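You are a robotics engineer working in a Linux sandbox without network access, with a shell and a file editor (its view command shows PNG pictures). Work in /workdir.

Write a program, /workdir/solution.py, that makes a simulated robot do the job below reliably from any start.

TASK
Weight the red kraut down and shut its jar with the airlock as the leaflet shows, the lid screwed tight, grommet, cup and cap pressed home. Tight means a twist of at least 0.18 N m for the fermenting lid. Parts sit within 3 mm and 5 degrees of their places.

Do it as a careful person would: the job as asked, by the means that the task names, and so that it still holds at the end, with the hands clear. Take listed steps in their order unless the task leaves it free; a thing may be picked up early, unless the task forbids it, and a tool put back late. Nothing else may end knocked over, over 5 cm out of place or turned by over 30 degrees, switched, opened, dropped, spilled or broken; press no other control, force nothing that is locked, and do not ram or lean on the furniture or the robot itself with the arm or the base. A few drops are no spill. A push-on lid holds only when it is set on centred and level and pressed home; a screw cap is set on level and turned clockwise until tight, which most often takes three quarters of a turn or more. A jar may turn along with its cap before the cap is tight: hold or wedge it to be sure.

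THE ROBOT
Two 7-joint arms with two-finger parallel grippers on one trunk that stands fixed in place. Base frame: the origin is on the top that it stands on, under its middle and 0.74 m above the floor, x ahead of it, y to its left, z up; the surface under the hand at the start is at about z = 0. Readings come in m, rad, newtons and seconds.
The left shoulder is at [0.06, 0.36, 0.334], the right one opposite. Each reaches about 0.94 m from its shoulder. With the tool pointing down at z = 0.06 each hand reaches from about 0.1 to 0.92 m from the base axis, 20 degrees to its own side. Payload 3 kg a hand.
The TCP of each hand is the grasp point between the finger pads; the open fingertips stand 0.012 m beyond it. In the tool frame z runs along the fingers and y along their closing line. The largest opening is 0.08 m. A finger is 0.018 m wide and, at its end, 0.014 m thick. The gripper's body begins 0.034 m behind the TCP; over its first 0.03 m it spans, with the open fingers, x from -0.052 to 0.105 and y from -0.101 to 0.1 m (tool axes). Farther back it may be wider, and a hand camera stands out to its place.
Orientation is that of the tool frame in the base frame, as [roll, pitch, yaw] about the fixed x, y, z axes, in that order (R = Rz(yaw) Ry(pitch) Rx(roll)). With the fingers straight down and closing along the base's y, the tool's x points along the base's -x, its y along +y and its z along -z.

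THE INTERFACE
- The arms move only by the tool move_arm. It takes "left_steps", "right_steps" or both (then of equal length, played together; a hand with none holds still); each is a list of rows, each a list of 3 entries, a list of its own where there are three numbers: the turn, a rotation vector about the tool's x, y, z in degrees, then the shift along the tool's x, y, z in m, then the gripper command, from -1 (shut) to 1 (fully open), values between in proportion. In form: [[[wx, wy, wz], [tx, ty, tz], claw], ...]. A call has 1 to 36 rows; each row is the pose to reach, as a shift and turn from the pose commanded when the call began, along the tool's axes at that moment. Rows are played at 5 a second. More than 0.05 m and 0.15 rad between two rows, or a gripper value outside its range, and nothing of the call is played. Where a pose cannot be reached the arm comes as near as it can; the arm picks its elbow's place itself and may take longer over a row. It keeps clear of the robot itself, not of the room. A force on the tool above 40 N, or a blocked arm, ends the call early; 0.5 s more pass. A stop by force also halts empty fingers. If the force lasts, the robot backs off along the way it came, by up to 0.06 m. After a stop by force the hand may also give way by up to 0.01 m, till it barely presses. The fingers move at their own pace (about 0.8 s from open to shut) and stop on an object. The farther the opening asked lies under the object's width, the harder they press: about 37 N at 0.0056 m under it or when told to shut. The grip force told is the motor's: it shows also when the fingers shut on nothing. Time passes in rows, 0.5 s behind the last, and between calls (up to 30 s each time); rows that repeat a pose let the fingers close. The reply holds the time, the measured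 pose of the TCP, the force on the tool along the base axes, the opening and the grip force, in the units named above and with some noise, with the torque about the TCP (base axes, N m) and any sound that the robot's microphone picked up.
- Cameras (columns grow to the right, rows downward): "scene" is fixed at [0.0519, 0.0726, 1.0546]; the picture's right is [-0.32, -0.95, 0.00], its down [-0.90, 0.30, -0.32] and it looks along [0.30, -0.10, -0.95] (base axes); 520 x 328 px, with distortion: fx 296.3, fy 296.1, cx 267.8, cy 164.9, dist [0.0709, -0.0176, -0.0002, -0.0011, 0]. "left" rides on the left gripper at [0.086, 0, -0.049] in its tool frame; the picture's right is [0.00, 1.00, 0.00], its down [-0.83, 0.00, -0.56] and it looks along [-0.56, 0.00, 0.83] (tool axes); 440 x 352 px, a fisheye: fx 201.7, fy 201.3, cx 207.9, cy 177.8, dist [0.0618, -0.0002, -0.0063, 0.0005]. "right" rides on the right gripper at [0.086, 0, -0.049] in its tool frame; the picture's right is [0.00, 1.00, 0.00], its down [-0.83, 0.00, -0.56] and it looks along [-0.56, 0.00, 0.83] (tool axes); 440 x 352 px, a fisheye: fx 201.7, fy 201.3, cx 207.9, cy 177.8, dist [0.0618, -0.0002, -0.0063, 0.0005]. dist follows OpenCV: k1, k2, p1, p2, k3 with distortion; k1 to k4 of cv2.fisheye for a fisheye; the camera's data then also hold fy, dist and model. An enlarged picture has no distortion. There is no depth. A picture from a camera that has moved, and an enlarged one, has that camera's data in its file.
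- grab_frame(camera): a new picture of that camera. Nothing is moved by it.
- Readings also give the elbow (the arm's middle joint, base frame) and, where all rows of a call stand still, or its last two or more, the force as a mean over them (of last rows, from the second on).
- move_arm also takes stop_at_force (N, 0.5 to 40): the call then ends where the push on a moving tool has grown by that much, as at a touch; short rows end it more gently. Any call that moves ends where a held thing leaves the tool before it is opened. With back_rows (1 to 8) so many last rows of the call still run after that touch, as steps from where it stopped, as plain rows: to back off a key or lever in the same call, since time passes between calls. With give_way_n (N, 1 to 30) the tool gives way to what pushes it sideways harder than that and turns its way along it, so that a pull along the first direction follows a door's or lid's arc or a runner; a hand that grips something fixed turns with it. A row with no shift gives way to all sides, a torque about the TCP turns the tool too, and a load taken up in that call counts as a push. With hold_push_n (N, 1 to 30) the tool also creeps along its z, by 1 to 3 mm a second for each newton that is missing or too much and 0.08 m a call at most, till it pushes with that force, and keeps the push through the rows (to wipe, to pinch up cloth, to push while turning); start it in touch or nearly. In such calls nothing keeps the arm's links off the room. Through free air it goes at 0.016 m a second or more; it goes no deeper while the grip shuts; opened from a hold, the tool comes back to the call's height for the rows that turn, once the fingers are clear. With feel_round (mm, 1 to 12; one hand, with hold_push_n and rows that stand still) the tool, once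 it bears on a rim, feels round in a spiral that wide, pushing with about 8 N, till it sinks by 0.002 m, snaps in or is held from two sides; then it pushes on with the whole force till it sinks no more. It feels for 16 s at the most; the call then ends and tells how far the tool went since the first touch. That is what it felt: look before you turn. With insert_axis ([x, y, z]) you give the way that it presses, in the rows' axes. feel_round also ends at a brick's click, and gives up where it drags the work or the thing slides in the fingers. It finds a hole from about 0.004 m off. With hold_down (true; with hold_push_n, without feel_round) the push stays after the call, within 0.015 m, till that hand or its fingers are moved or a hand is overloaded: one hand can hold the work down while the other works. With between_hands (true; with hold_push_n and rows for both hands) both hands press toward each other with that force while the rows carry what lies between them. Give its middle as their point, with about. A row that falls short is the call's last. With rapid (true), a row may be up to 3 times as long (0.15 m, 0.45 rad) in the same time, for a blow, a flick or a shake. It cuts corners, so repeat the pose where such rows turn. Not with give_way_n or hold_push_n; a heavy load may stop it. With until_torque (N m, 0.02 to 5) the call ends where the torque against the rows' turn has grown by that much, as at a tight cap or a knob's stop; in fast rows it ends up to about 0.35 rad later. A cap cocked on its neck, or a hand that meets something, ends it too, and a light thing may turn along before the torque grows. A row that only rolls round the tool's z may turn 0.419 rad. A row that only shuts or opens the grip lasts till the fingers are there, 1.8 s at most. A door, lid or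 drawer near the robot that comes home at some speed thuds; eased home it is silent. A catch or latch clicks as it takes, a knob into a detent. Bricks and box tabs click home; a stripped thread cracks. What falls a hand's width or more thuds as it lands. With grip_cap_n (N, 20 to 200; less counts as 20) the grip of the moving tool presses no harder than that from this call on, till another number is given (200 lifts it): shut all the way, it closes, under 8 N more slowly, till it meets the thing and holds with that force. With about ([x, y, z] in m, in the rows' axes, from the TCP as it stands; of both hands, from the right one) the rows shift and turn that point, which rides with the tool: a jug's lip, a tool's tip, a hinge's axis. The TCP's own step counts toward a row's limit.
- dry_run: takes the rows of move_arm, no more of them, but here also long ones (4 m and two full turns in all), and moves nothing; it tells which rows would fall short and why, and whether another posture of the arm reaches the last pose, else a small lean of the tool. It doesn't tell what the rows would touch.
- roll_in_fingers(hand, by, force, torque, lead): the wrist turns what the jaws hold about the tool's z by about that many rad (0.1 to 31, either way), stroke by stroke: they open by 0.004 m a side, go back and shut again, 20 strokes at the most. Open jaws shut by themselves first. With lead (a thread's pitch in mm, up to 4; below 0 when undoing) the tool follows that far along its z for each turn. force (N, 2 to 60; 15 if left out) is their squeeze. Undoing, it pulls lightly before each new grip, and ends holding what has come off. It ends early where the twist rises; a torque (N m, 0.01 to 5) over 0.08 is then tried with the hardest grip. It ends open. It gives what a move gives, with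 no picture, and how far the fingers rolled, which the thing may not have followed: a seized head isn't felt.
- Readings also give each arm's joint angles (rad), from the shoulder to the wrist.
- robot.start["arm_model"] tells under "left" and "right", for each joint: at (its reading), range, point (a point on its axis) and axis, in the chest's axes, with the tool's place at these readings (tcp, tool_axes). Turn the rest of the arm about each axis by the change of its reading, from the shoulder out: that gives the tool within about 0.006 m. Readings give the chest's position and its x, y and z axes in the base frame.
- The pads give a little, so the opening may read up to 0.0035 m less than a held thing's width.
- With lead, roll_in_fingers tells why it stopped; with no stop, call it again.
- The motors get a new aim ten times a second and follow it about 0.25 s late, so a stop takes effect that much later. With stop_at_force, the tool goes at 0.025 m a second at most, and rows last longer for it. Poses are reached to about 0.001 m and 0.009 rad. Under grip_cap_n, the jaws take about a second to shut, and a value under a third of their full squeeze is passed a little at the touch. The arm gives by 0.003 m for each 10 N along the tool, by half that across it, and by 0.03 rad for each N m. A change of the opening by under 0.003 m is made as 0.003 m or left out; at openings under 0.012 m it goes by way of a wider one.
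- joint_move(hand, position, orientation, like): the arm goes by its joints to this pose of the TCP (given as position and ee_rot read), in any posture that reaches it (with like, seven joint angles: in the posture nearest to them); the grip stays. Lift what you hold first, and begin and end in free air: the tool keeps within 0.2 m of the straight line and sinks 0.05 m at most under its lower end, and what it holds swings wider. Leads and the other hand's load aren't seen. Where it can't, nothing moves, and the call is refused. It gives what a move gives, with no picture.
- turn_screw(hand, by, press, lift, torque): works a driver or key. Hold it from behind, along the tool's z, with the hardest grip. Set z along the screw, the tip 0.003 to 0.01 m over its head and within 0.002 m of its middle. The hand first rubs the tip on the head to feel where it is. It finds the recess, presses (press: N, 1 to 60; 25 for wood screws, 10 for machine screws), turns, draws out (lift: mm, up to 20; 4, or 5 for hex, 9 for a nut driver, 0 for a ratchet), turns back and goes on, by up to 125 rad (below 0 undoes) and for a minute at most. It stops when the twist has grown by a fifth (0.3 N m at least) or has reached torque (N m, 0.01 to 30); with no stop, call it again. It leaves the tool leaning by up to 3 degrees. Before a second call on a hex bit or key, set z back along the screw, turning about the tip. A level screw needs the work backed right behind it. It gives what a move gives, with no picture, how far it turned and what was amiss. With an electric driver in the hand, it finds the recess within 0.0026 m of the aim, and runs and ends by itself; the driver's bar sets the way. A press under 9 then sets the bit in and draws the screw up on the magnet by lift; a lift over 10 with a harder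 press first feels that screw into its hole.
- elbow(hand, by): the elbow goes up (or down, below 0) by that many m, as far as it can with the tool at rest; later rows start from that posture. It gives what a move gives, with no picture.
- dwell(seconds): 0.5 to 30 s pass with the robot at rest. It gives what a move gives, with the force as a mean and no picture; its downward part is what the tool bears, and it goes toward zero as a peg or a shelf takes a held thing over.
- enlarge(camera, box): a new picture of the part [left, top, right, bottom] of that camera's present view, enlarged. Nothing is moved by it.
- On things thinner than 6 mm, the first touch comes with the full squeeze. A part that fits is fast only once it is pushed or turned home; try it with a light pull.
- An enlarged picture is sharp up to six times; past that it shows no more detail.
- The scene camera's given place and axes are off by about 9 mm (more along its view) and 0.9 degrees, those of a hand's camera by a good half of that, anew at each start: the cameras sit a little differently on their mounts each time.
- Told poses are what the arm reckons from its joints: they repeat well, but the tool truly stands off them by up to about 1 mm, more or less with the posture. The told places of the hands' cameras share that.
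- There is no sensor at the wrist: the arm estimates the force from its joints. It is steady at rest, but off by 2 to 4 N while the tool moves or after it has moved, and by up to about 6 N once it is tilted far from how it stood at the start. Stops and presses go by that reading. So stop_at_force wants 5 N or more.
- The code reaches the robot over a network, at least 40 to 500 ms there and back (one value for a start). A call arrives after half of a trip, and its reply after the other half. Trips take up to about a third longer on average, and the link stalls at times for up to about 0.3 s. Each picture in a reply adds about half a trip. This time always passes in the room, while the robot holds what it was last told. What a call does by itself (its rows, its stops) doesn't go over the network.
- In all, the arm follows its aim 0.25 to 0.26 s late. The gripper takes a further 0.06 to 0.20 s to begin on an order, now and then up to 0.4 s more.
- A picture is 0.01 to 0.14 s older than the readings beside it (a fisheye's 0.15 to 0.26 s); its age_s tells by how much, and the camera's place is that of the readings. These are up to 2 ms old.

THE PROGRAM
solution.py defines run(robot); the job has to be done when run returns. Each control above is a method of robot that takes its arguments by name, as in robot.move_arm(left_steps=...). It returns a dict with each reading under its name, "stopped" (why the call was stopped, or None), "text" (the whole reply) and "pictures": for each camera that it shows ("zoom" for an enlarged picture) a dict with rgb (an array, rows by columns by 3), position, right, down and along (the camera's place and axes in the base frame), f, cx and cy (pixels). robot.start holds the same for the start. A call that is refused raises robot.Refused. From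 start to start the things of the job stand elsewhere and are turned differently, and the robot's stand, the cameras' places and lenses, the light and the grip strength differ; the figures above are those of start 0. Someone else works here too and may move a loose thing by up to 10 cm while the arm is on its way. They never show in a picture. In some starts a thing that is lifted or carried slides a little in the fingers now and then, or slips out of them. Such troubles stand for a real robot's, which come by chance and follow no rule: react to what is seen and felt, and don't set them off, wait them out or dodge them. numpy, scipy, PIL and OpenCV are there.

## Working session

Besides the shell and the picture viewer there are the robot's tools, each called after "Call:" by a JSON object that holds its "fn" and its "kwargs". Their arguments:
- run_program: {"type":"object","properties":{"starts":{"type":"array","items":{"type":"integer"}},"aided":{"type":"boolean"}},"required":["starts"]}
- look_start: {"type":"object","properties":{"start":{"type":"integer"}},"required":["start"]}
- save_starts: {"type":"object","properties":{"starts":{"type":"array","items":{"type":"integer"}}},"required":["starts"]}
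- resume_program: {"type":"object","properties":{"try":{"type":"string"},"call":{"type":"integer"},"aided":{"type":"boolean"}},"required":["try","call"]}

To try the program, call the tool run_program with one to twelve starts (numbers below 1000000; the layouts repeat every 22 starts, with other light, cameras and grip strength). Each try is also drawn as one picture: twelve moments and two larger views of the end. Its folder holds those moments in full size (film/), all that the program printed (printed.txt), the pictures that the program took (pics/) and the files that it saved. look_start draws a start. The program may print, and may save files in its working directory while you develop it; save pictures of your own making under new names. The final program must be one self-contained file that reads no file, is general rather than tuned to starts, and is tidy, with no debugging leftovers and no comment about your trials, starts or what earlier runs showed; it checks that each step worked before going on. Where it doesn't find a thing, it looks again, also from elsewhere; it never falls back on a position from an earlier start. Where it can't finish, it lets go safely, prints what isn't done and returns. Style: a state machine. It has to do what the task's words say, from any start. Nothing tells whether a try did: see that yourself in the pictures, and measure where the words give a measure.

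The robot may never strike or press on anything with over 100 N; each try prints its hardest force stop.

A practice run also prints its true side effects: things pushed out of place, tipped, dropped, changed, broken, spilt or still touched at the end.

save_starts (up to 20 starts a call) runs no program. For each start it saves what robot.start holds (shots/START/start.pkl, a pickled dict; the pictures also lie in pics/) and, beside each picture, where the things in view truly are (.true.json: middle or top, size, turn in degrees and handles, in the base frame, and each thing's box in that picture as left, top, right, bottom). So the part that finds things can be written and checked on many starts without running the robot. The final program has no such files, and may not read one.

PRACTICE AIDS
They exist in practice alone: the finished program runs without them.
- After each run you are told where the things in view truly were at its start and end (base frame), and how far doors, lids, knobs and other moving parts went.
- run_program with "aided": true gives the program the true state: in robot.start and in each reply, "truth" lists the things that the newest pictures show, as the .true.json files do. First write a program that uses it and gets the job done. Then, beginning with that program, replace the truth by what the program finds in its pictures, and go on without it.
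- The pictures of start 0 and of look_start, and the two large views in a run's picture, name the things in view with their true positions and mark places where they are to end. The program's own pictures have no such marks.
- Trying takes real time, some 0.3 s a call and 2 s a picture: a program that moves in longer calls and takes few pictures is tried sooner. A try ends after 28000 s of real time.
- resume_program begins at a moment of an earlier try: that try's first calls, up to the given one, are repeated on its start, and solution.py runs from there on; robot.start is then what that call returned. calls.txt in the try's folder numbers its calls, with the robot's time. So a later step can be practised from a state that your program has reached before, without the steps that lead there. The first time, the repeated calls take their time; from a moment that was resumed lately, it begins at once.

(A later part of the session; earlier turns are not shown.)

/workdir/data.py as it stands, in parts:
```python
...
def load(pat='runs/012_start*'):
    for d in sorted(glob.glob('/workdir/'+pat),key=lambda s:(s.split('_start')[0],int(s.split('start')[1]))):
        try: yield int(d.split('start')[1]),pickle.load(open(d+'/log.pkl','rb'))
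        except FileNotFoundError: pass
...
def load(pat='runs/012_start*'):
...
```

```bash
cd /workdir && cat src/p2a_view.py src/p2b_find.py
```

```text
# ---------------------------------------------------------------- pictures

FINGER_EDGES = MM * np.array([        # millimetres, in the tool's axes, y from a pad's inner face outward
    [[8.93, 9.29, -4.5], [8.72, 9.31, 7]], [[6.3, 4, 11.15], [6.3, 9, 11.15]],
    [[8.48, 3, -5.57], [8.48, 8.5, -5.57]], [[-8.85, 3, -5.72], [-8.85, 8, -5.72]],
    [[-7, 7.91, -6.14], [7, 7.9, -6.14]], [[8.94, 16.82, -8.1], [10.07, 23.71, -20.2]],
    [[10.18, 25.18, -25], [10.22, 25.18, -28]], [[-9.25, 9.06, -8.13], [-9.9, 13.98, -16.72]],
    [[8.7, 14.3, -4], [8.61, 14.27, 7]]])
BODY_EDGE = MM * np.array([[14.08, -30, -34.44], [14.08, 30, -34.44]])
FINGER_WHITE = MM * np.array([[9.6, 16, -14], [9.8, 18, -17], [10, 19.5, -21], [10.2, 21, -26]])
HUES = {                              # hue, its range each way, least saturation
    "red": (-6, 19, 0.42), "orange": (25, 13, 0.55), "yellow": (51, 14, 0.52), "green": (108, 30, 0.28),
    "blue": (211, 20, 0.25), "magenta": (-43, 18, 0.25), "brown": (21, 7, 0.38), "wood": (37, 11, 0.2)}


def ramp(x, zero, one):
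    return np.clip((x - zero) / (one - zero), 0, 1)


def told_camera(picture):
    return pose(np.array([picture["right"], picture["down"], picture["along"]]).T, picture["position"])


class Lens:
    """Maps between a camera's axes and its pixels."""

    def __init__(self, picture):
        self.fisheye = picture.get("model") == "fisheye"
        self.focal = np.array([picture["f"], picture.get("fy", picture["f"])])
        self.centre = np.array([picture["cx"], picture["cy"]]) - 0.5
        self.size = np.array(picture["rgb"].shape[1::-1])
        self.angles = np.linspace(0, 1.5, 300)
        if self.fisheye:
            self.radii = self.angles * np.polyval([*picture["dist"][::-1], 1], self.angles ** 2)

    def pixels(self, local):
        flat, depth = local[..., :2], local[..., 2]
        if self.fisheye:
            radius = np.interp(np.arctan2(norm(flat), depth), self.angles, self.radii, right=9)
            return unit(flat) * radius[..., None] * self.focal + self.centre
        return flat / np.maximum(depth, 1e-3)[..., None] * self.focal + self.centre

    def rays(self, pixels):
        flat = (pixels - self.centre) / self.focal
        if self.fisheye:
            angle = np.interp(norm(flat), self.radii, self.angles)[..., None]
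            return np.concatenate([unit(flat) * np.sin(angle), np.cos(angle)], -1)
        return unit(np.concatenate([flat, np.ones_like(flat[..., :1])], -1))

    def shows(self, pixels, border=2):
        inside = ((pixels > border) & (pixels < self.size - 1 - border)).all(-1)
        return inside & (norm((pixels - self.centre) / self.focal) < (1.08 if self.fisheye else 9))


class Sight:
    """Where a hand's camera looks from: the pose of the tool, and of the camera on it."""

    def __init__(self, lens, tool, mount, opening):
        self.lens, self.tool, self.opening = lens, tool, opening
        self.camera = tool @ mount
        self.eye = self.camera[:3, 3]

    def sees(self, points, others=()):
        return self.lens.shows(self.pixels(points)) & ~self.covered(points, others)

    def pixels(self, points):
        return self.lens.pixels((points - self.eye) @ self.camera[:3, :3])

    def rays(self, pixels):
        return self.lens.rays(pixels) @ self.camera[:3, :3].T

    def scale(self, point):
        """Pixels to the metre at a point."""
        return norm(self.pixels(point + MM * np.array(across(unit(point - self.eye)))) - self.pixels(point)).mean() / MM

    def covered(self, points, others=()):
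        """Which points lie behind the gripper or behind other bodies."""
        back = inverse(self.tool)
        eye = carry(back, self.eye[None])[0]
        boxes = gripper_boxes(self.opening)[:5] + MM * np.array([[-1.2, -1.2, -1.2], [1.2, 1.2, 1.2]])
        boxes[4, 1, 0] = 0.018
        sight = carry(back, points) - eye + 1e-9
        hidden = sight[:, 2] < -1.4 * sight[:, 0]
        t = (boxes - eye) / sight[hidden, None, None]
        enter, leave = np.minimum(t[:, :, 0], t[:, :, 1]).max(-1), np.maximum(t[:, :, 0], t[:, :, 1]).min(-1)
        hidden[hidden] = ((enter < leave) & (enter < 1) & (leave > 0)).any(1)
        for body in others:
            hidden |= body.first_hit(self.eye[None], unit(points - self.eye)) < norm(points - self.eye) - 0.0015
        return hidden

    def normals(self, points, tangents):
        """Pixels of edge points, their normals, and how far they move along these for a shift."""
        pixels = self.pixels(points)
        slope = (self.pixels(points[:, None] + 1e-5 * np.eye(3)) - pixels[:, None]) / 1e-5
        normals = unit((tangents[..., None] * slope).sum(1))[:, ::-1] * [-1, 1]
        return pixels, normals, dot(slope, normals[:, None])


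class View(Sight):
    """A picture from a hand's camera."""

    def __init__(self, picture, tool, mount, opening, gain=1.0):
        super().__init__(Lens(picture), tool, mount, opening)
        self.rgb = cv2.GaussianBlur((picture["rgb"] * gain).astype(np.float32), (0, 0), 0.7)
        self.maps = {}

    def balance(self):
        """Gains that make the white fingers grey and bring the table's brightness to 128."""
        links = np.vstack([(FINGER_WHITE + Y * self.opening / 2) * [1, side, 1] for side in (1, -1)])
        white = np.median(self.at(self.rgb, carry(self.tool, links)), 0)
        table = grid(spaced(0.1, 0.45, 0.01), spaced(-0.6, 0.6, 0.01), [0])
        table = self.at(self.rgb, table[self.sees(table)])
        return white.mean() / white * 128 / np.median(table, 0).mean()

    def likeness(self, colour):
        """For each pixel, from 0 to 1, how well it passes for the colour."""
        if colour not in self.maps:
            hue, saturation, value = np.moveaxis(cv2.cvtColor(self.rgb, cv2.COLOR_RGB2HSV), -1, 0)
            red, green, blue = np.moveaxis(self.rgb, -1, 0) / np.maximum(value, 1)
            if colour in ("white", "paper"):
                like = ramp(green - (red + blue) / 2, 0.04, 0.02) * ramp(red - blue, 0.16, 0.08)
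                like = like * (ramp(value, 115, 145) if colour == "white" else ramp(value, 70, 95))
            elif colour == "black":
                like = ramp(value, 85, 62) * ramp(green - blue, 0.06, 0) * ramp(saturation, 0.42, 0.27)
            else:
                middle, width, least = HUES[colour]
                like = (ramp(abs((hue - middle + 180) % 360 - 180), width + 3, width - 3)
                        * ramp(saturation, least - 0.07, least + 0.07) * ramp(value, 20, 40))
                if colour == "wood":
                    like = like * ramp(saturation, 0.6, 0.5)
            self.maps[colour] = like.astype(np.float32)
        return self.maps[colour]

    def edge_strength(self, pixels, normals, blur):
        """From 0 to 1, how clearly an edge square to the normals passes each pixel (rows, columns, 2)."""
        blur = max(round(blur), 1)
        if blur not in self.maps:
            down, right = np.gradient(cv2.GaussianBlur(self.rgb, (0, 0), blur), axis=(0, 1))
            self.maps[blur] = np.stack([dot(right, right) - dot(down, down), 2 * dot(right, down),
                                        dot(right, right) + dot(down, down)], -1) * (2.5 * blur) ** 2
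        even, odd, power = np.moveaxis(sample(self.maps[blur], pixels), -1, 0)
        x, y = normals.T
        square = np.maximum(even * (x * x - y * y) + odd * 2 * x * y - 0.6 * power, 0) / 0.4
        return np.sqrt(square) / (np.sqrt(power) + 25) * self.lens.shows(pixels)

    def at(self, image, points):
        return sample(image, self.pixels(points)[:, None])[:, 0]


def sample(image, pixels):
    """The image at an array (rows, columns, 2) of pixels."""
    return np.concatenate([cv2.remap(image, part, None, cv2.INTER_LINEAR, borderMode=cv2.BORDER_REPLICATE)
                           for part in np.array_split(pixels.astype(np.float32), len(pixels) // 30000 + 1)])


def profiles(image, pixels, normals, offsets):
    """The image along each normal, averaged a little along the edge."""
    lines = pixels[:, None] + offsets[:, None] * normals[:, None]
    beside = (normals[:, ::-1] * [-1, 1])[:, None]
    return sum(sample(image, lines + step * beside) for step in (-1.5, 0, 1.5)) / 3


def peaks(response, offsets):
    """Offset and height of each line's best peak, near ones preferred; height 0 where it has none."""
    inner = response[:, 1:-1]
    ranked = inner * (inner >= response[:, :-2]) * (inner >= response[:, 2:])
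    ranked = ranked * np.exp(-(offsets[1:-1] / offsets[-1]) ** 2)
    best, lines = ranked.argmax(1) + 1, np.arange(len(response))
    a, b, c = (response[lines, best + i] for i in (-1, 0, 1))
    fine = np.clip(0.5 * (a - c) / np.minimum(a - 2 * b + c, -1e-6), -1, 1)
    return offsets[best] + fine * (offsets[1] - offsets[0]), b * (ranked.max(1) > 0)


def nearest_edges(image, pixels, normals, reach):
    """Offset (pixels) and contrast of the colour edge that each normal crosses within reach."""
    offsets = np.arange(-np.ceil(reach) - 1.5, np.ceil(reach) + 1.6, 0.5)
    lines = profiles(image, pixels, normals, offsets)
    return peaks(norm(lines[:, 4:] - lines[:, :-4]), offsets[2:-2])


def finger_edges(opening):
    segments = [BODY_EDGE] + [(edge + Y * opening / 2) * [1, side, 1] for edge in FINGER_EDGES for side in (1, -1)]
    part = np.linspace(0, 1, 8)[:, None]
    return (np.vstack([a + (b - a) * part for a, b in segments]),
            np.repeat([unit(b - a) for a, b in segments], len(part), 0))


def calibrate(shots, mount):
    """The camera's pose on the tool from pictures of the fingers, and the share of edges that fit it."""
    offsets = MM * grid(spaced(-12, 12, 1), spaced(-12, 12, 1), spaced(-27, 27, 3)) @ mount[:3, :3].T
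    score = 0
    for picture, opening in shots:
        view = View(picture, np.eye(4), mount, opening)
        points, tangents = (rows[1::3] for rows in finger_edges(opening))
        normals = view.normals(points, tangents)[1]
        grey = cv2.GaussianBlur(np.sqrt(view.rgb.mean(2)), (0, 0), 1.5)
        slope = sample(np.stack(np.gradient(grey)[::-1], -1), view.pixels(points - offsets[:, None]))
        score = score + np.minimum(abs(dot(slope, normals)), 0.4).sum(1)
    mount = shift(offsets[score.argmax()]) @ mount
    for reach in (8, 6, 4, 3, 2, 2):
        rows, misses = [], []
        for picture, opening in shots:
            view = View(picture, np.eye(4), mount, opening)
            points, tangents = finger_edges(opening)
            pixels, normals, slope = view.normals(points, tangents)
            miss, contrast = nearest_edges(view.rgb, pixels, normals, reach)
            good = view.lens.shows(pixels, 4) & (contrast > 8)
            rows.append(np.c_[slope, np.cross(points, slope)][good])
            misses.append(miss[good])
        step, misses = robust_step(np.vstack(rows), np.concatenate(misses), reach / 4, np.eye(6) * 100, np.zeros(6))
        mount = inverse(pose(Rotation.from_rotvec(step[3:]).as_matrix(), step[:3])) @ mount
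    return mount, (abs(misses) < 0.6).sum() / (len(shots) * len(points))


def robust_step(rows, misses, spread, prior, drift, weights=1.0):
    """Least squares that plays down outliers, with prior rows pulling the drift back to zero."""
    step = np.zeros(rows.shape[1])
    for width in (3, 2, 1, 1, 1):
        trust = weights / (1 + ((misses - rows @ step) / (spread * width)) ** 2) ** 2 / spread ** 2
        step = np.linalg.solve((rows.T * trust) @ rows + prior.T @ prior,
                               (rows.T * trust) @ misses - prior.T @ prior @ drift)
    return step, misses - rows @ step


# ---------------------------------------------------------------- finding and measuring

def stiffness(shift_spread, turn_degrees, axes=np.eye(3)):
    """Prior rows for a fit: how far a body may shift along, and turn about, the given axes."""
    spreads = np.r_[np.broadcast_to(shift_spread, 3), np.radians(np.broadcast_to(turn_degrees, 3))]
    return np.kron(np.eye(2), axes.T) / spreads[:, None]


LOOSE = stiffness([0.03, 0.03, 0.005], 12)
STANDING = stiffness([0.01, 0.01, 0.0007], 0.3)


def seen_edges(body, view, others):
    """The body's edge points that the view shows, with their pixels, normals and slopes."""
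    points, tangents = body.edges(view.eye, max(6 / view.scale(body.middle), 0.001))
    keep = np.isinf(body.first_hit(points, unit(view.eye - points), 0.0005)) & view.sees(points, others)
    return (points[keep], *view.normals(points[keep], tangents[keep]))


def outline_misses(body, view, pixels, normals, reach):
    """For edge points on the body's outline, the offset to where its colour ends, and how clearly."""
    inside = [np.isfinite(body.first_hit(view.eye[None], view.rays(pixels + side * normals))) for side in (-1, 1)]
    offsets = np.linspace(-1.5, 1.5, 37) * max(reach, 4)
    sums = np.cumsum(profiles(view.likeness(body.shape.colour), pixels, normals, offsets), 1)
    drop = (2 * sums[:, 5:-5] - sums[:, :-10] - sums[:, 10:]) / 5 * (1.0 * inside[0] - inside[1])[:, None]
    return peaks(np.maximum(drop, 0), (offsets[5:-5] + offsets[6:-4]) / 2)


def fit(body, views, prior, reaches, others=()):
    """The body moved onto its edges in the views: by colour while the reach is long, then by contrast."""
    start = body
    for reach in MM * np.array(reaches):
        rows, misses, weights = [np.zeros((0, 6))], [[]], [[]]
        for view in views:
            points, pixels, normals, slope = seen_edges(body, view, others)
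            scale = view.scale(body.middle)
            if len(points) < 8:
                continue
            if reach > 0.0026:
                miss, strength = outline_misses(body, view, pixels, normals, reach * scale)
                weight = ramp(strength, 0.15, 0.5)
            else:
                miss, strength = nearest_edges(view.rgb, pixels, normals, max(reach * scale, 1.5))
                weight = ramp(strength, 3, 20)
            rows.append(np.c_[slope, np.cross(points - body.middle, slope)] / scale)
            misses.append(miss / scale)
            weights.append(weight * 30 / max(len(points), 60))
        drift = np.r_[body.middle - start.middle, np.cross(start.axis, body.axis)]
        step = robust_step(np.vstack(rows), np.concatenate(misses), reach / 3, prior, drift, np.concatenate(weights))[0]
        body = Body.around(body.shape, body.middle + step[:3], Rotation.from_rotvec(step[3:]).apply(body.axis))
    return body


FAR, NEAR, FINE = (14, 10, 7, 4, 3), (5, 3), (2, 1.4, 1, 0.7, 0.6)


def slide(body, views, span, others=(), axes=(X, Y)):
    """The body shifted along two axes, by up to span, to where its edges meet the most in the views."""
    while span > 0.0015:
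        step = max(span / 12, 0.0004)
        offsets = grid(*[spaced(-span, span, step)] * 2) @ np.array(axes)
        score = -1e-3 * norm(offsets)
        for view in views:
            points, _, normals, _ = seen_edges(body, view, others)
            if len(points):
                pick = slice(None, None, len(points) // 120 + 1)
                pixels = view.pixels(points[pick] + offsets[:, None])
                score = score + view.edge_strength(pixels, normals[pick], 0.5 * step * view.scale(body.middle)).mean(1)
        body, span = body.moved(shift(offsets[score.argmax()])), step
    return body


def evidence(body, views, others=()):
    """Length of the body's edges that the views confirm, and of all that they ought to show."""
    found = total = 1e-6
    for view in views:
        _, pixels, normals, _ = seen_edges(body, view, others)
        scale = view.scale(body.middle)
        if len(pixels):
            slack = max(0.0005 * scale, 1)
            miss, strength = nearest_edges(view.rgb, pixels, normals, 2.5 * slack)
            found += (ramp(strength, 3, 12) * ramp(abs(miss), 1.5 * slack, 0.7 * slack)).sum() * max(6 / scale, 0.001)
            total += len(pixels) * max(6 / scale, 0.001)
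    return found, total


def overlap(body, views, others=()):
    """How well the body's silhouette and the patch of its colour cover each other, from 0 to 1."""
    both = either = 1e-6
    for view in views:
        sight = body.middle - view.eye
        fan = grid(*[np.linspace(-1.15, 1.15, 36) * body.shape.reach] * 2) @ np.array(across(unit(sight)))
        rays = unit(sight + fan[norm(fan) < 1.15 * body.shape.reach])
        depth = body.first_hit(view.eye[None], rays)
        points = view.eye + rays * np.where(np.isfinite(depth), depth, norm(sight) + 0.1)[:, None]
        like, on, seen = view.at(view.likeness(body.shape.colour), points), np.isfinite(depth), view.sees(points, others)
        both, either = both + (like * on)[seen].sum(), either + np.maximum(like, on)[seen].sum()
    return both / either * (either > 20)


def confirmed(body, views, others=()):
    found, total = evidence(body, views, others)
    return found / total > 0.45 and total > 0.02 and (body.shape is JAR or overlap(body, views, others) > 0.25)


def measure(body, views, prior, others=(), span=0.008, axes=(X, Y)):
    """A body that is about where it is thought to be, fitted to the views; None if they don't bear it out."""
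    starts = [body, slide(body, views, span, others, axes), fit(body, views, prior, NEAR, others)]
    best = max((fit(start, views, prior, FINE, others) for start in starts),
               key=lambda fitted: np.dot(evidence(fitted, views, others), [1, -0.3]))
    return best if confirmed(best, views, others) else None


def colour_share(views, points, colour, others):
    """For each point, how well it passes for the colour, as a mean over the views that show it."""
    seen = np.array([view.sees(points, others) for view in views])
    like = np.array([view.at(view.likeness(colour), points) for view in views])
    return (like * seen).sum(0) / np.maximum(seen.sum(0), 1)


def sightings(shape, views, centre, span, height, others=()):
    """Places on a level, the likeliest first, where the views show a patch of the shape's colour and size."""
    step = 0.003
    xs, ys = (np.arange(middle - half, middle + half, step) for middle, half in zip(centre, np.broadcast_to(span, 2)))
    points = grid(xs, ys, [height])
    inner, outer = {JAR: (0, 0.04), SEAL: (0.038, 0.048)}.get(shape, (0, shape.radius))
    beyond = outer + 0.006 if shape in (JAR, SEAL) else shape.reach + 0.004
    radius = norm(grid(*[np.arange(-30, 31) * step] * 2)).reshape(61, 61)
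    kernel = 0
    for sign, ring in ((1, (radius >= inner) & (radius < outer)), (-1, abs(radius - beyond - 0.005) < 0.005),
                       (-0.5, radius < inner - 0.008)):
        kernel = kernel + sign * ring / max(ring.sum(), 1)
    mean = colour_share(views, points, shape.colour, others).reshape(len(xs), len(ys))
    score = cv2.filter2D(mean, -1, kernel, borderType=cv2.BORDER_CONSTANT).ravel()
    places = []
    while len(places) < 4 and score.max() > 0.12:
        places.append(points[score.argmax()])
        score[norm(points - places[-1]) < max(shape.reach, 0.025)] = 0
    return places


def identify(shape, views, place, others=()):
    """How a loose part lies near a place: the best fit, and by what length of edge it beats other ways."""
    def resting(axis, level):
        body = Body.around(shape, place, axis)
        return body.moved(shift(UP * (level - body.lowest())))

    sideways = turn(UP, np.radians(np.arange(0, 360, 30))) @ X if shape.height > shape.radius else ()
    rough = [fit(resting(axis, 0.007), views, LOOSE, FAR, others) for axis in [UP, -UP, *sideways]]
    rough.sort(key=lambda body: -overlap(body, views, others))
    guesses = [Body.around(shape, body.middle, body.axis * sign) for body in rough[:3] for sign in (1, -1)]
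    guesses += [resting(UP * sign, level) for sign in (1, -1) for level in (0, 0.01)]
    scored = []
    for guess in guesses:
        body = fit(slide(guess, views, 0.015, others), views, LOOSE, FINE, others)
        found, total = evidence(body, views, others)
        afloat = max(abs(body.lowest() - 0.005) - 0.009, 0) / 0.01 + max(min(abs(body.tilt - [0, 90, 180])) - 22, 0) / 15
        girth = 2 * np.pi * shape.radius * len(views)
        scored.append((found - 0.4 * total + girth * (overlap(body, views, others) - 0.5 * afloat), body))
    best, body = max(scored, key=lambda entry: entry[0])
    return body, best - max((score for score, rival in scored if rival.axis @ body.axis < 0.7), default=0)


class Leaflet:
    """The leaflet, a wedge that leans away from the robot: the middle of its front edge, and its turn."""

    HALF_WIDTH, DEPTH, HEIGHT, SETBACK = 0.21, 0.193, 0.265, 0.15

    def __init__(self, x, y, yaw):
        self.frame = pose(turn(UP, yaw), [x, y, 0])

    @classmethod
    def find(cls, views):
        """The pose at which the face is white inside its lower edge and its sides, and not outside."""
        up_face = unit([cls.SETBACK, 0, cls.HEIGHT])
        along, rising = spaced(-0.19, 0.19, 0.02)[:, None] * Y, spaced(0.02, 0.14, 0.02)[:, None] * up_face
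        rim = np.vstack([along, rising + Y * cls.HALF_WIDTH, rising - Y * cls.HALF_WIDTH])
        inward = np.repeat([up_face, -Y, Y], [len(along), len(rising), len(rising)], 0)
        best = np.array([0.48, 0, 0])
        for span, step in (([0.14, 0.3, 0.12], [0.01, 0.02, 0.06]), ([0.012, 0.024, 0.06], [0.003, 0.004, 0.015])):
            trials = best + grid(*(spaced(-half, half, size) for half, size in zip(span, step)))
            frames = pose(turn(UP, trials[:, 2]), trials * [1, 1, 0])
            score = 0
            for view, sign in itertools.product(views, (1, -1)):
                points = carry(frames, rim + sign * inward * 1.5 * step[0]).reshape(-1, 3)
                white = (view.at(view.likeness("paper"), points) - 0.5) * view.sees(points)
                score = score + sign * white.reshape(len(trials), -1).mean(1)
            best = trials[score.argmax()]
        return cls(*best) if score.max() > 0.1 * len(views) else None

    def first_hit(self, origins, directions):
        normal = self.frame[:3, :3] @ unit([-self.HEIGHT, 0, self.SETBACK])
        t = (self.frame[:3, 3] - origins) @ normal / (directions @ normal + 1e-9)
        _, y, z = carry(inverse(self.frame), origins + directions * t[:, None]).T
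        return np.where((t > 0) & (abs(y) < self.HALF_WIDTH + 0.005) & (z > 0) & (z < self.HEIGHT), t, np.inf)

    def points(self):
        front = grid([0], spaced(-self.HALF_WIDTH, self.HALF_WIDTH, 0.012), spaced(0, self.HEIGHT, 0.012))
        back = front + np.outer(self.DEPTH - (self.DEPTH - self.SETBACK) * front[:, 2] / self.HEIGHT, X)
        front = front + np.outer(self.SETBACK * front[:, 2] / self.HEIGHT, X)
        return carry(self.frame, np.vstack([front, back, (front + back) / 2]))




class Ground:
    """The height of what covers the table, cell by cell: the boards, and cloth that lies about."""

    CELL, CORNER, CLOTH = 0.003, np.array([0, -0.81]), 0.075

    def __init__(self, views, others):
        self.heights = np.zeros((230, 500), np.float32)
        self.cells = grid(*map(np.arange, self.heights.shape)) * self.CELL + self.CORNER
        for colour, level, top in (("wood", BOARD, BOARD), ("blue", 0.03, self.CLOTH)):
            share = colour_share(views, np.c_[self.cells, np.full(len(self.cells), level)], colour, others)
            patches = np.uint8(share > 0.5).reshape(self.heights.shape)
            for operation, size in ((cv2.MORPH_OPEN, 3), (cv2.MORPH_CLOSE, 17), (cv2.MORPH_OPEN, 7)):
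                patches = cv2.morphologyEx(patches, operation, np.ones((size, size)))
            for outline in cv2.findContours(patches, cv2.RETR_EXTERNAL, cv2.CHAIN_APPROX_SIMPLE)[0]:
                if cv2.contourArea(outline) * self.CELL ** 2 > 0.01:
                    corners = cv2.boxPoints(cv2.minAreaRect(outline)) if colour == "wood" else cv2.convexHull(outline)
                    cv2.fillConvexPoly(self.heights, np.rint(corners).astype(np.int32), top)
        self.heights = cv2.dilate(self.heights, np.ones((3, 3)))

    def level(self, points):
        index = np.rint((points[..., :2] - self.CORNER) / self.CELL).astype(int)
        return self.heights[tuple(np.moveaxis(np.clip(index, 0, np.array(self.heights.shape) - 1), -1, 0))]

    def gap(self, points):
        return (points[..., 2] - self.level(points)).min(-1)

    def points(self):
        cloth = self.cells[self.heights.ravel() > 2 * BOARD][::7]
        return np.c_[cloth, np.full(len(cloth), self.CLOTH)]
```

View /workdir/start0/pics/000_scene.png

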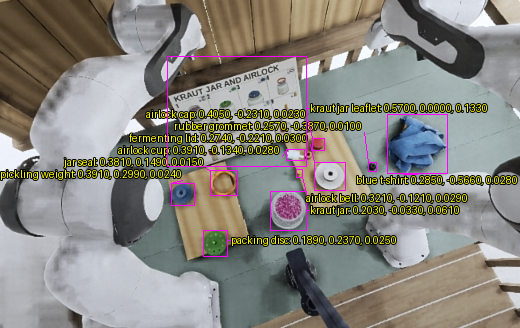

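```bash
cd /workdir && ls runs runs/014* runs/014_start1/film v | head -120; cat shots/1/pics/*scene*.true.json 2>/dev/null | head -c 4000; sed -n 1,90p runs/014_start1/log.txt | cut -c1-260
```

```text
runs:
002_start2
003_start0
004_start0
005_start0
006_start0
007_start0
008_start0
008_start1
008_start2
008_start3
008_start4
008_start5
008_start8
008_start9
009_start4
010_start0
011_start0
012_start1
012_start11
012_start14
012_start17
012_start2
012_start3
012_start4
012_start5
012_start6
012_start9
013_start3
014_start1
014_start18
015_start1

runs/014_start1:
calls.txt
film
film.png
log.pkl
log.txt
pics
printed.txt
solution.py

runs/014_start1/film:
00_0s.png
01_18s.png
02_41s.png
03_68s.png
04_94s.png
05_114s.png
06_145s.png
07_172s.png
08_216s.png
09_264s.png
10_333s.png
11_386s.png

runs/014_start18:
calls.txt
film
film.png
log.pkl
log.txt
pics
printed.txt
solution.py

v:
ba.pkl
col.pkl
fing.pkl
m.png
m2.png
poses.pkl
sc0.png
sc1.png
sc2.png
sc3.png
sc4.png
sc_all.png
{"time_s": 0.0, "things": [{"name": "kraut jar", "centre": [0.272, -0.041, 0.061], "size": [0.119, 0.119, 0.122], "yaw": 98.0, "tilt": 0, "foot_top_z": [0.0, 0.122], "box": [265, 140, 317, 196]}, {"name": "packing disc", "centre": [0.177, 0.197, 0.025], "size": [0.082, 0.082, 0.03], "yaw": 3.0, "tilt": 0, "foot_top_z": [0.01, 0.04], "box": [171, 181, 204, 215]}, {"name": "pickling weight", "centre": [0.278, 0.356, 0.021], "size": [0.077, 0.077, 0.028], "yaw": 136.0, "tilt": 11, "foot_top_z": [-0.003, 0.045], "box": [115, 134, 147, 166]}, {"name": "jar seal", "centre": [0.376, 0.135, 0.015], "size": [0.094, 0.094, 0.01], "yaw": 152.0, "tilt": 0, "foot_top_z": [0.01, 0.021], "box": [206, 105, 243, 141]}, {"name": "airlock bell", "centre": [0.283, -0.312, 0.029], "size": [0.019, 0.019, 0.038], "yaw":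 122.0, "tilt": 0, "foot_top_z": [0.01, 0.048], "box": [396, 174, 409, 184]}, {"name": "fermenting lid", "centre": [0.235, -0.216, 0.03], "size": [0.104, 0.104, 0.04], "yaw": -89.0, "tilt": 0, "foot_top_z": [0.01, 0.05], "box": [338, 172, 383, 216]}, {"name": "rubber grommet", "centre": [0.328, -0.31, 0.02], "size": [0.028, 0.028, 0.02], "yaw": -25.0, "tilt": 0, "foot_top_z": [0.01, 0.03], "box": [395, 155, 408, 167]}, {"name": "airlock cup", "centre": [0.434, -0.257, 0.028], "size": [0.035, 0.035, 0.066], "yaw": -57.0, "tilt": 90, "foot_top_z": [0.01, 0.045], "box": [370, 109, 394, 129]}, {"name": "airlock cap", "centre": [0.427, -0.324, 0.023], "size": [0.042, 0.042, 0.025], "yaw": 166.0, "tilt": 0, "foot_top_z": [0.01, 0.035], "box": [399, 114, 419, 134]}, {"name": "kraut jar leaflet", "centre": [0.582, 0.037, 0.133], "size": [0.42, 0.193, 0.265], "yaw": -87.0, "tilt": 0, "foot_top_z": [0.0, 0.265], "box": [180, -3, 374, 95]}, {"name": "kraut jar parts board", "centre": [0.311, -0.245, 0.015], "size": [0.22, 0.3, 0.03], "yaw": -89.0, "tilt": 0, "foot_top_z": [0.0, 0.03], "box": [324, 105, 419, 232]}, {"name": "blue t-shirt", "centre": [0.285, -0.566, 0.028], "corners": [[0.194, -0.488, 0.013], [0.27, -0.677, 0.011], [0.402, -0.614, 0.007], [0.29, -0.466, 0.038]], "top_z": 0.073, "own_corners": [[0.222, -0.548, 0.002], [0.251, -0.635, 0.002], [0.281, -0.662, 0.001], [0.241, -0.484, 0.001]], "lies_open": 0.2, "neck": [0.385, -0.587, 0.002], "box": [462, 147, 537, 233]}]}== prepare packing disc cpu0 
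  #1 t1 l move 1r [0. 0. 0.] [0. 0. 0.] c80 -> [483.1  46.4 381.4] F[ 0.  -0.1  0. ] Tz-0.04 w79.9 g0 
  #2 t2 l move 1r [0. 0. 0.] [0. 0. 0.] c80 -> [483.1  46.4 381.4] F[-0.1 -0.1  0. ] Tz-0.03 w79.9 g0 
  #3 t3 r move 1r [0. 0. 0.] [-0.  -0.  -4.7] c80 -> [ 423.  -367.4  370.2] F[-0.7  0.6 -1.3] Tz-0.01 w79.9 g0 
  #4 t4 r move 1r [0. 0. 0.] [0. 0. 0.] c80 -> [ 423.  -367.4  370.2] F[-0.7  0.6 -1.2] Tz0.01 w79.9 g0 
  #5 t7 l join position=[0.36, 0.42, 0.42] -> [359.9 420.1 420.4] F[-0.2  1.3 -0.3] Tz-0.21 w79.9 g0 dq 0.02 q[-0.  -0.8 -0.1  2.6 -0.1  1.4  0.4] 
  #6 t9 r join position=[0.36, -0.42, 0.42] -> [ 360.  -420.6  419.8] F[ 0.8  0.3 -0.7] Tz0.13 w79.9 g0 dq 0.01 q[-0.1 -0.8 -0.1  2.6 -0.1  1.4 -0.1] 
  #7 t10 l join position=[0.33, 0.3, 0.33] -> [329.8 298.8 330.1] F[0.1 1.1 0. ] Tz0.00 w79.9 g0 dq 0.01 q[ 0.1 -0.6  0.1  2.6  0.1  1.5  0.1] 
  #8 t13 l move 3r [0 0 0] [0. 0. 0.] c12 -> [330.8 300.  329.6] F[-0.7  1.5  0.3] Tz-0.02 w11.6 g0 
  #11 t17 l move 3r [0 0 0] [0. 0. 0.] c40 -> [329.5 299.9 329.8] F[-0.6  1.4  0.4] Tz0.03 w39.4 g0 
  #14 t20 l move 3r [0 0 0] [0. 0. 0.] c80 -> [329.5 299.9 329.8] F[-0.5  1.4  0.3] Tz0.03 w79.6 g0 
  #19 t25 l join position=[0.26, 0.1, 0.33] -> [259.8  99.7 330.3] F[-0.5  2.1 -1.9] Tz0.03 w79.6 g0 dq 0.01 q[ 0.4 -0.5  0.3  2.5  0.4  1.4  0.5] 
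  #21 t28 l join position=[0.36, 0.42, 0.33] -> [360.2 419.4 329.7] F[-0.7  0.1 -0.4] Tz-0.32 w79.6 g0 dq 0.01 q[-0.1 -0.5 -0.1  2.5 -0.1  1.5 -0.1] 
  #23 t30 l join position=[0.36, 0.42, 0.42] -> [360.3 419.3 419.9] F[-0.3  0.1 -0.6] Tz-0.39 w79.6 g0 dq 0.00 q[-0.1 -0.8 -0.1  2.6 -0.   1.4 -0.2] 
  #24 t32 r join position=[0.33, -0.3, 0.33] -> [ 329.7 -300.   329.6] F[ 0.4 -0.5  0.2] Tz0.13 w79.9 g0 dq 0.00 q[ 0.1 -0.6  0.1  2.6  0.1  1.5  0.1] 
  #25 t34 r move 3r [0 0 0] [0. 0. 0.] c12 -> [ 329.6 -300.2  329.5] F[ 0.4 -0.4  0.1] Tz0.14 w11.9 g0 
  #28 t37 r move 3r [0 0 0] [0. 0. 0.] c40 -> [ 329.6 -300.2  329.5] F[ 0.3 -0.6  0.3] Tz0.14 w39.8 g0 
  #31 t41 r move 3r [0 0 0] [0. 0. 0.] c80 -> [ 329.6 -300.2  329.5] F[ 0.2 -0.4  0.4] Tz0.15 w79.9 g0 
  #36 t45 r join position=[0.26, -0.1, 0.33] -> [260.1 -99.9 329.7] F[-0.9 -0.8 -0.7] Tz0.13 w79.9 g0 dq 0.00 q[ 0.4 -0.5  0.3  2.5  0.4  1.4  0.5] 
  #38 t48 r join position=[0.36, -0.42, 0.33] -> [ 359.5 -420.6  330.3] F[-0.2  1.4 -1.8] Tz0.20 w79.9 g0 dq 0.01 q[-0.1 -0.5 -0.1  2.5 -0.1  1.5 -0.1] 
== find packing disc cpu11 
  #40 t60 r join position=[0.431, -0.117, 0.25] -> [ 430.3 -115.9  250.5] F[ 1.  -0.8 -0.6] Tz0.16 w79.9 g0 dq 0.08 q[ 0.2 -0.1  0.3  2.3  0.1  1.1  0.6] 
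  #41 t62 r join position=[0.202, 0.188, 0.17] -> [201.4 188.4 170. ] F[ 0.  -0.1 -0.3] Tz0.17 w79.9 g0 dq 0.01 q[0.6 0.4 0.6 2.1 0.3 0.8 1.2] 
   F0 identify packing disc v[8] foot [177.7 197.1  11.6] tilt 2.2 moved [ 1.7 -0.9  1.6] 2.2deg q0.88 o0.96 err [ 0.4 -0.4  1.6] tilt 0 margin 238
  #44 t68 r join position=[0.176, 0.198, 0.11] -> [175.6 197.4 110.2] F[0.5 0.2 0. ] Tz0.07 w79.9 g0 dq 0.01 q[ 0.8  0.5  0.5  2.1 -0.4  0.6  0.1] 
   F1 identify packing disc v[9, 8] foot [177.5 197.3  11.7] tilt 0.1 moved [0.1 0.7 0.1] 0.1deg q0.79 o0.95 err [0.5 0.3 1.7] tilt 0 margin 439
   F2 identify weight v[8, 10] foot [279.2 352.7   8.8] tilt 11.1 moved [13.2  4.7 -2.2] 11.1deg q0.94 o0.57 err [ 1.1 -0.6  1.6] tilt 11 margin 508
== pick packing disc cpu13 
  #48 t75 r join position=[0.177, 0.197, 0.101] -> [177.5 196.8 101. ] F[0.2 0.2 1. ] Tz0.18 w79.9 g0 dq 0.01 q[ 0.9  0.5  0.5  2.1 -0.4  0.6  0.1] 
  #50 t77 r move 1r [ 0.1  0.2 -0.1] [-0.4  0.1 -0.4] c80 -> [177.2 198.1 101.6] F[-0.7  0.1 -0.8] Tz0.07 w79.9 g0 
  #51 t79 r move 3r [0 0 0] [0. 0. 0.] c19 -> [177.2 198.1 101.5] F[-0.7 -0.1 -0.4] Tz0.03 w19.0 g0 
   F3 measure packing disc v[11] foot [177.6 197.8  11.1] tilt 0.1 moved [ 0.1  0.6 -0.6] 0.1deg q0.80 o0.96 err [0.6 0.8 1.1] tilt 0 
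  #54 t82 r move 2r [ 0.  -0.3 -0.1] [ 0.1 -0.3 40.6] c19 -> [177.5 197.5  61. ] F[-0.5 -0.6 -0.4] Tz0.15 w19.0 g0 
  #55 t84 r move 7r [0.2 0.1 0.4] [-0.2 -0.1 30.1] c19 stop_at_force=8 -> [177.8 197.2  31.4] F[ 0.6 -0.7  0. ] Tz0.01 w19.0 g0 
  #56 t86 r move 3r [0 0 0] [0. 0. 0.] c0 grip_cap_n=35 -> [178.  197.2  31. ] F[-0.1 -1.2 -0.4] Tz0.13 w11.9 g36 
  #57 t88 r move 5r [0. 0. 0.] [ -0.1  -0.1 -20. ] c0 -> [178.1 197.5  50.7] F[ 0.1 -1.6 -1.9] Tz0.09 w11.9 g37 
  #58 t90 r move 8r [0. 0. 0.] [  -0.4   -0.6 -111.2] c0 -> [177.7 197.3 162.6] F[-0.1 -1.7 -2.3] Tz0.15 w11.9 g37 
== examine packing disc cpu16 
   F4 measure packing disc v[12] foot [177.7 198.2 142.7] tilt 0.3 moved [0.  0.1 0.3] 0.2deg q0.81 o0.98 err [0.6 0.1 0.7] tilt 0 
== set_on packing disc cpu16 
  #61 t94 r join position=[0.328, -0.008, 0.192] -> [328.   -8.7 191.9] F[-0.5  0.4 -1.9] Tz-0.01 w11.9 g37 dq 0.02 q[ 0.5 -0.1  0.4  2.6  0.1  0.7  0.4] 
  #63 t95 r move 1r [ 0.1 -0.2 -0. ] [0.1 0.5 0.4] c0 -> [327.4  -8.  190.9] F[ 0.7 -0.6 -1.4] Tz-0.05 w11.9 g37 
   F5 measure jar v[14] foot [272.5 -40.7   1. ] tilt 0.0 moved [ 0.4 -0.2  1. ] 0.0deg q0.79 o0.48 err [0.5 0.4 1. ] tilt 0 
  #67 t99 r move 3r [-0.1  0.2 -0. ] [64.3 -0.6 37.4] c0 -> [272.3 -40.8 153.6] F[-0.5  0.5  0. ] Tz0.09 w11.9 g37 
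   F6 measure packing disc v[15] foot [273.  -40.3 134.1] tilt 0.1 moved [-0.2 -0.   0. ] 0.1deg q0.85 o0.96 err [1.  0.6 1.1] tilt 0 
   F7 measure jar v[14, 16] foot [272.  -40.9   0.5] tilt 0.3 moved [-0.5 -0.3  0.5] 0.3deg q0.58 o0.10 err [0.2 0.2 0.5] tilt 0 
  #71 t102 r move 1r [ 0.1 -0.1  0. ] [1.2 0.  8.1] c0 -> [270.9 -41.8 145.3] F[-0.4 -0.5 -0.4] Tz0.18 w11.9 g37 
  #72 t104 r move 1r [ 0.1 -0.1 -0.1] [-0.8  0.1 -0.2] c0 -> [271.5 -40.6 145.6] F[-1.7 -0.6 -1.3] Tz0.06 w11.9 g37 
  #73 t104 r move 1r [-0.1  0.4 -0. ] [ 0.3 -0.6  0.1] c0 -> [271.5 -41.5 145.5] F[-1.  -0.3 -0.2] Tz0.08 w11.9 g37 
  #74 t108 r move 15r [ 0.1 -0.1  0. ] [-0.3  0.2 44. ] c0 stop_at_force=7 -> [271.7 -41.2 108.7] F[-0.7 -0.2 -0.5] Tz0.14 w11.9 g37 stopped in row 15 (right hand): the force on the tool changed by as much as was asked; the commanded pose now lies on the row's
   above seat 4.2 off [0.1 0.1] tilt 0.1 lean 0
  #75 t114 r move 5r [0. 0. 0.] [0. 0. 0.] c0 hold_push_n=10 feel_round=3 insert_axis=[-0.003, 0.001, 1.0] -> [274.7 -43.1 108. ] F[-1.2  0.3 -0.2] Tz0.13 w11.9 g37 the right tool went since the first touch: [0.0029, -0.0017, -0.0003] | stopped in row 5 (right
   above seat 3.5 off [ 3.2 -1.8] tilt 0.2 lean 0
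== note packing disc cpu17 it does not go down to its seat
== recover packing disc cpu17 
  #76 t116 l move 3r [0 0 0] [0. 0. 0.] c80 -> [360.1 420.3 420. ] F[ 0.3  0.4 -0.1] Tz-0.17 w79.6 g0 
  #77 t118 r move 4r [0. 0. 0.] [ -0.1  -0.1 -60. ] c0 -> [273.7 -42.1 168.2] F[-0.2  0.6 -1.4] Tz0.15 w11.9 g37 
== examine packing disc cpu17 
   F8 measure packing disc v[17] foot [274.1 -41.9 148.9] tilt 0.0 moved [-0.1 -0.   0.5] 0.1deg q0.87 o0.97 err [0.1 0.1 0.9] tilt 0 
== set_on packing disc cpu17 
  #80 t122 r join position=[0.289, 0.021, 0.191] -> [288.6  21.4 190.4] F[-0.4 -0.8 -0.4] Tz0.16 w11.9 g38 dq 0.03 q[ 0.7 -0.1  0.4  2.6  0.   0.6 -0.3] 
  #82 t123 r move 1r [ 0.  -0.1 -0.2] [-0.  -0.2 -0.6] c0 -> [289.   21.4 192.1] F[ 0.  -0.4 -0.9] Tz0.11 w11.9 g37 
   F9 measure jar v[19] foot [273.7 -40.7   1.1] tilt 0.0 moved [1.7 0.2 1.1] 0.0deg q0.83 o0.47 err [0.7 0.3 1.1] tilt 0 
  #86 t127 r move 4r [ 0.  -0.1  0. ] [64.3 -1.2 39.1] c0 -> [273.9 -41.1 152.9] F[ 0.6  1.  -1.3] Tz0.04 w11.9 g37 
   F10 measure packing disc v[20] foot [274.  -41.  133.6] tilt 0.1 moved [0.1 0.  0.1] 0.1deg q0.79 o0.97 err [ 1.  -0.   1.6] tilt 0 
   F11 measure jar v[19, 21] foot [273.7 -41.4   0. ] tilt 0.3 moved [-0.  -0.7  0. ] 0.3deg q0.60 o0.09 err [ 0.7 -0.1  0. ] tilt 0 
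  #90 t131 r move 1r [-0.1 -0.  -0. ] [0.4 0.3 7.6] c0 -> [273.8 -41.5 145. ] F[ 0.4 -0.1  0. ] Tz0.12 w11.9 g37 
  #91 t132 r move 1r [-0.1 -0.  -0. ] [0.4 0.1 0.1] c0 -> [273.8 -41.5 145.2] F[0.2 0.1 0.1] Tz0.11 w11.9 g37 
  #92 t133 r move 1r [-0.1 -0.  -0. ] [0.4 0.1 0.3] c0 -> [273.4 -42.3 144.1] F[-0.6  0.  -0.6] Tz0.12 w11.9 g37 
  #93 t137 r move 15r [ 0.1  0.4 -0. ] [-0.3 -0.2 43.2] c0 stop_at_force=7 -> [273.8 -41.9 108.3] F[ 0.  -0.1  0.1] Tz0.12 w11.9 g37 stopped in row 15 (right hand): the force on the tool changed by as much as was asked; the commanded pose now lies on the row's
   above seat 4.4 off [ 0.2 -0. ] tilt 0.1 lean 0
  #94 t143 r move 5r [0. 0. 0.] [0. 0. 0.] c0 hold_push_n=10 feel_round=3 insert_axis=[-0.002, 0.002, 1.0] -> [273.  -41.9 108. ] F[ 2.9  0.  -0.8] Tz0.10 w11.9 g37 the right tool went since the first touch: [-0.0009, -0.0001, 0.0] | stopped in row 5 (right ha
   above seat 4.1 off [-0.5  0. ] tilt 0.5 lean 1
== note packing disc cpu18 it does not go down to its seat
== recover packing disc cpu18 
  #95 t145 l move 3r [0 0 0] [0. 0. 0.] c80 -> [360.1 420.2 420. ] F[ 0.2  0.4 -0.1] Tz-0.15 w79.6 g0 
  #96 t146 r move 4r [0. 0. 0.] [ -0.2  -0.5 -60. ] c0 -> [272.3 -42.3 167.6] F[ 0.6  0.1 -1.8] Tz0.05 w11.9 g37 
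== examine packing disc cpu18 
   F12 measure packing disc v[22] foot [272.6 -41.9 148.9] tilt 0.5 moved [ 0.  -0.3  0.4] 0.2deg q0.80 o0.97 err [0.5 1.  0.9] tilt 1 
== set_on packing disc cpu18 
  #99 t152 r join position=[0.336, -0.058, 0.191] -> [336.8 -58.1 190.8] F[-0.6  0.8 -1.5] Tz0.06 w11.9 g37 dq 0.01 q[ 0.5 -0.2  0.3  2.7  0.1  0.6  1. ] 
  #101 t153 r move 1r [-0.   0.   0.4] [ 0.6 -0.2  0.3] c0 -> [335.8 -58.5 190.6] F[-0.2  0.3 -1.2] Tz0.08 w11.9 g38 
   F13 measure jar v[24] foot [275.2 -42.    0.8] tilt 0.1 moved [ 1.5 -0.6  0.8] 0.1deg q0.77 o0.48 err [ 0.3 -0.1  0.8] tilt 0 
  #105 t157 r move 3r [-0.  0.  0.] [63.2  0.  38. ] c0 -> [274.6 -41.4 152.4] F[ 0.6 -0.8 -0.1] Tz0.03 w11.9 g37 
   F14 measure packing disc v[25] foot [275.2 -41.5 133.2] tilt 0.3 moved [ 0.3  0.  -0.3] 0.2deg q0.87 o0.93 err [1.1 0.5 1.2] tilt 0 
   F15 measure jar v[24, 26] foot [275.1 -42.    0.2] tilt 0.1 moved [-0.1  0.   0.2] 0.1deg q0.59 o0.08 err [ 0.1 -0.1  0.2] tilt 0 
  #109 t160 r move 1r [-0.1  0.3 -0. ] [-0.1 -0.5  7.2] c0 -> [274.4 -41.7 144.8] F[ 0.5 -0.6 -0.7] Tz0.13 w11.9 g37 
  #110 t161 r move 1r [ 0.4 -0.  -0. ] [-0.3 -0.2  0. ] c0 -> [275.2 -42.3 145.1] F[ 0.1 -0.3 -0.9] Tz0.12 w11.9 g37 
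  #111 t162 r move 1r [-0.3 -0.2  0. ] [0.7 0.2 0.3] c0 -> [274.7 -41.3 144.8] F[ 0.5 -0.6 -0.3] Tz0.14 w11.9 g37 
  #112 t166 r move 15r [-0.1  0.3 -0. ] [ 0.  -0.6 44. ] c0 stop_at_force=7 -> [274.3 -42.2 107.8] F[-0.3 -0.7 -0.6] Tz0.24 w11.9 g37 stopped in row 15 (right hand): the force on the tool changed by as much as was asked; the commanded pose now lies on the row'
```

```bash
cd /workdir && grep -h "stopped" runs/014_start1/log.txt | sed 's/.*g[0-9]* //' | cut -c1-700 | sort | uniq | head -8; sed -n 1,5p runs/014_start1/calls.txt | cut -c1-200; sed -n 74,76p runs/014_start1/calls.txt | cut -c1-200; cat src/dev3.py; python3 - <<'E'
import json
for n in (0,3,7):
    import glob
    f=glob.glob(f'/workdir/shots/{n}/pics/*scene*.true.json')[0]
    for t in json.load(open(f))['things']: print(n,t['name'],t.get('centre'),t.get('size'),t.get('tilt'), {k:v for k,v in t.items() if k not in ('name','centre','size','tilt','yaw','box','foot_top_z','corners','own_corners')})
E
```

```text
as the tool got
the right tool went since the first touch: [-0.0009, -0.0001, 0.0] | stopped in row 5 (right hand): it sank and bears again, or is held from two sides; the commanded pose is now the measured one
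the right tool went since the first touch: [-0.0009, -0.0036, -0.0001] | stopped in row 5 (right hand): it sank and bears again, or is held from two sides; the commanded pose is now the measured one
the right tool went since the first touch: [-0.0009, 0.0008, -0.0002] | stopped in row 5 (right hand): it sank and bears again, or is held from two sides; the commanded pose is now the measured one
the right tool went since the first touch: [-0.0012, -0.0033, -0.0001] | stopped in row 5 (right hand): it sank and bears again, or is held from two sides; the commanded pose is now the measured one
the right tool went since the first touch: [-0.0026, -0.0023, 0.0004] | stops so far: 1, the hardest at 60 N | stopped in row 5 (right hand): it sank and bears again, or is held from two sides; the commanded pose is now the measured one
the right tool went since the first touch: [0.0002, 0.0023, -0.0001] | stops so far: 1, the hardest at 60 N | stopped in row 5 (right hand): the force on the tool passed its limit at 60 N (the readings are from after the stop); the commanded pose is now the measured one
the right tool went since the first touch: [0.0016, -0.0019, 0.0001] | stopped in row 5 (right hand): it sank and bears again, or is held from two sides; the commanded pose is now the measured one
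1 0.9 s move_arm
2 1.9 s move_arm
3 2.9 s move_arm
4 4.0 s move_arm
5 7.0 s joint_move
74 108.2 s move_arm
75 114.3 s move_arm
76 116.5 s move_arm
def run(robot):
    np.set_printoptions(precision=2)
    rig = Rig(robot)
    for hand in rig.hands:
        hand.line(shift(UP * max(0.37 - hand.tool[2, 3], 0)) @ hand.tool)
        hand.line(shift(X * min(0.5 - hand.tool[0, 3], 0)) @ hand.tool, 0.04)
    for hand in rig.hands: rig.park(hand)
    for hand in rig.hands:
      for yaw, lean in ((20, 0), (90 * hand.outward, 72)):
        goal = pose(pointing_down(yaw, lean), [0.28, 0, 0.27])
        q = next(rig.ranked(hand, goal[None]))[2]; rig.travel(hand, q)
        cmd = hand.arm.tools(q[None])[0]
        def err(): return f"{(hand.tool[:3, 3] - cmd[:3, 3]) * 1e3}"
        def move(off, n, hold=0, **k):
            nonlocal cmd
            t = cmd[:3, :3].T @ off
            _call(hand, 'move_arm', **{hand.side + '_steps': [[[0, 0, 0], (t * min(i / n, 1)).tolist(), 1] for i in range(1, n + hold + 1)]}, **k); cmd = shift(off) @ cmd
            return err()
        def rests(n): 
            out = []
            for _ in range(n): _call(hand, 'dwell', seconds=0.5); out.append(err())
            return ' '.join(out)
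        log('##', hand.side, lean, err(), rests(10))
        log('## fast', move(np.array([0.05, 0.03, -0.03]), 3), rests(8))
        log('## back', move(np.array([-0.05, -0.03, 0]), 3), rests(3))
        log('## down', *[move(UP * -0.004, 2, stop_at_force=7) for _ in range(8)], rests(3))
        log('## up', move(UP * 0.032, 3), rests(2))
        log('## slow', *[move(UP * -0.008, 8, stop_at_force=7) for _ in range(4)], rests(3))
        move(UP * 0.06, 3)
      rig.park(hand)
0 kraut jar [0.203, -0.033, 0.061] [0.119, 0.119, 0.122] 0 {}
0 packing disc [0.189, 0.237, 0.025] [0.082, 0.082, 0.03] 0 {}
0 pickling weight [0.391, 0.299, 0.024] [0.077, 0.077, 0.028] 0 {}
0 jar seal [0.381, 0.149, 0.015] [0.094, 0.094, 0.01] 0 {}
0 airlock bell [0.321, -0.121, 0.029] [0.019, 0.019, 0.038] 0 {}
0 fermenting lid [0.274, -0.221, 0.03] [0.104, 0.104, 0.04] 0 {}
0 rubber grommet [0.257, -0.387, 0.01] [0.028, 0.028, 0.02] 180 {}
0 airlock cup [0.391, -0.134, 0.028] [0.035, 0.035, 0.066] 90 {}
0 airlock cap [0.405, -0.231, 0.023] [0.042, 0.042, 0.025] 0 {}
0 kraut jar leaflet [0.57, 0.0, 0.133] [0.42, 0.193, 0.265] 0 {}
0 blue t-shirt [0.285, -0.566, 0.028] None None {'top_z': 0.073, 'lies_open': 0.2, 'neck': [0.385, -0.587, 0.002]}
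3 kraut jar [0.346, -0.004, 0.061] [0.119, 0.119, 0.122] 0 {}
3 packing disc [0.154, 0.239, 0.023] [0.082, 0.082, 0.03] 12 {}
3 pickling weight [0.291, 0.327, 0.024] [0.077, 0.077, 0.028] 0 {}
3 jar seal [0.349, 0.195, 0.015] [0.094, 0.094, 0.01] 0 {}
3 airlock bell [0.376, -0.231, 0.029] [0.019, 0.019, 0.038] 0 {}
3 fermenting lid [0.271, -0.177, 0.03] [0.104, 0.104, 0.04] 0 {}
3 rubber grommet [0.336, -0.291, 0.02] [0.028, 0.028, 0.02] 0 {}
3 airlock cup [0.359, -0.352, 0.024] [0.035, 0.035, 0.066] 108 {}
3 airlock cap [0.467, -0.334, 0.019] [0.042, 0.042, 0.025] 19 {}
3 kraut jar leaflet [0.587, -0.022, 0.133] [0.42, 0.193, 0.265] 0 {}
3 blue t-shirt [0.285, -0.566, 0.028] None None {'top_z': 0.073, 'lies_open': 0.2, 'neck': [0.385, -0.587, 0.002]}
3 kraut jar parts board [0.315, 0.23, 0.005] [0.22, 0.3, 0.01] 0 {}
3 kraut jar parts board [0.315, -0.23, 0.015] [0.22, 0.3, 0.03] 0 {}
7 kraut jar [0.312, 0.011, 0.061] [0.119, 0.119, 0.122] 0 {}
7 packing disc [0.191, 0.287, 0.025] [0.082, 0.082, 0.03] 0 {}
7 pickling weight [0.155, 0.182, 0.022] [0.077, 0.077, 0.028] 13 {}
7 jar seal [0.339, 0.224, 0.015] [0.094, 0.094, 0.01] 0 {}
7 airlock bell [0.447, -0.154, 0.029] [0.019, 0.019, 0.038] 0 {}
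7 fermenting lid [0.24, -0.2, 0.03] [0.104, 0.104, 0.04] 0 {}
7 rubber grommet [0.344, -0.322, 0.02] [0.028, 0.028, 0.02] 0 {}
7 airlock cup [0.359, -0.21, 0.028] [0.035, 0.035, 0.066] 90 {}
7 airlock cap [0.457, -0.264, 0.023] [0.042, 0.042, 0.025] 0 {}
7 kraut jar leaflet [0.57, 0.0, 0.133] [0.42, 0.193, 0.265] 0 {}
7 kraut jar parts board [0.315, 0.23, 0.005] [0.22, 0.3, 0.01] 0 {}
```

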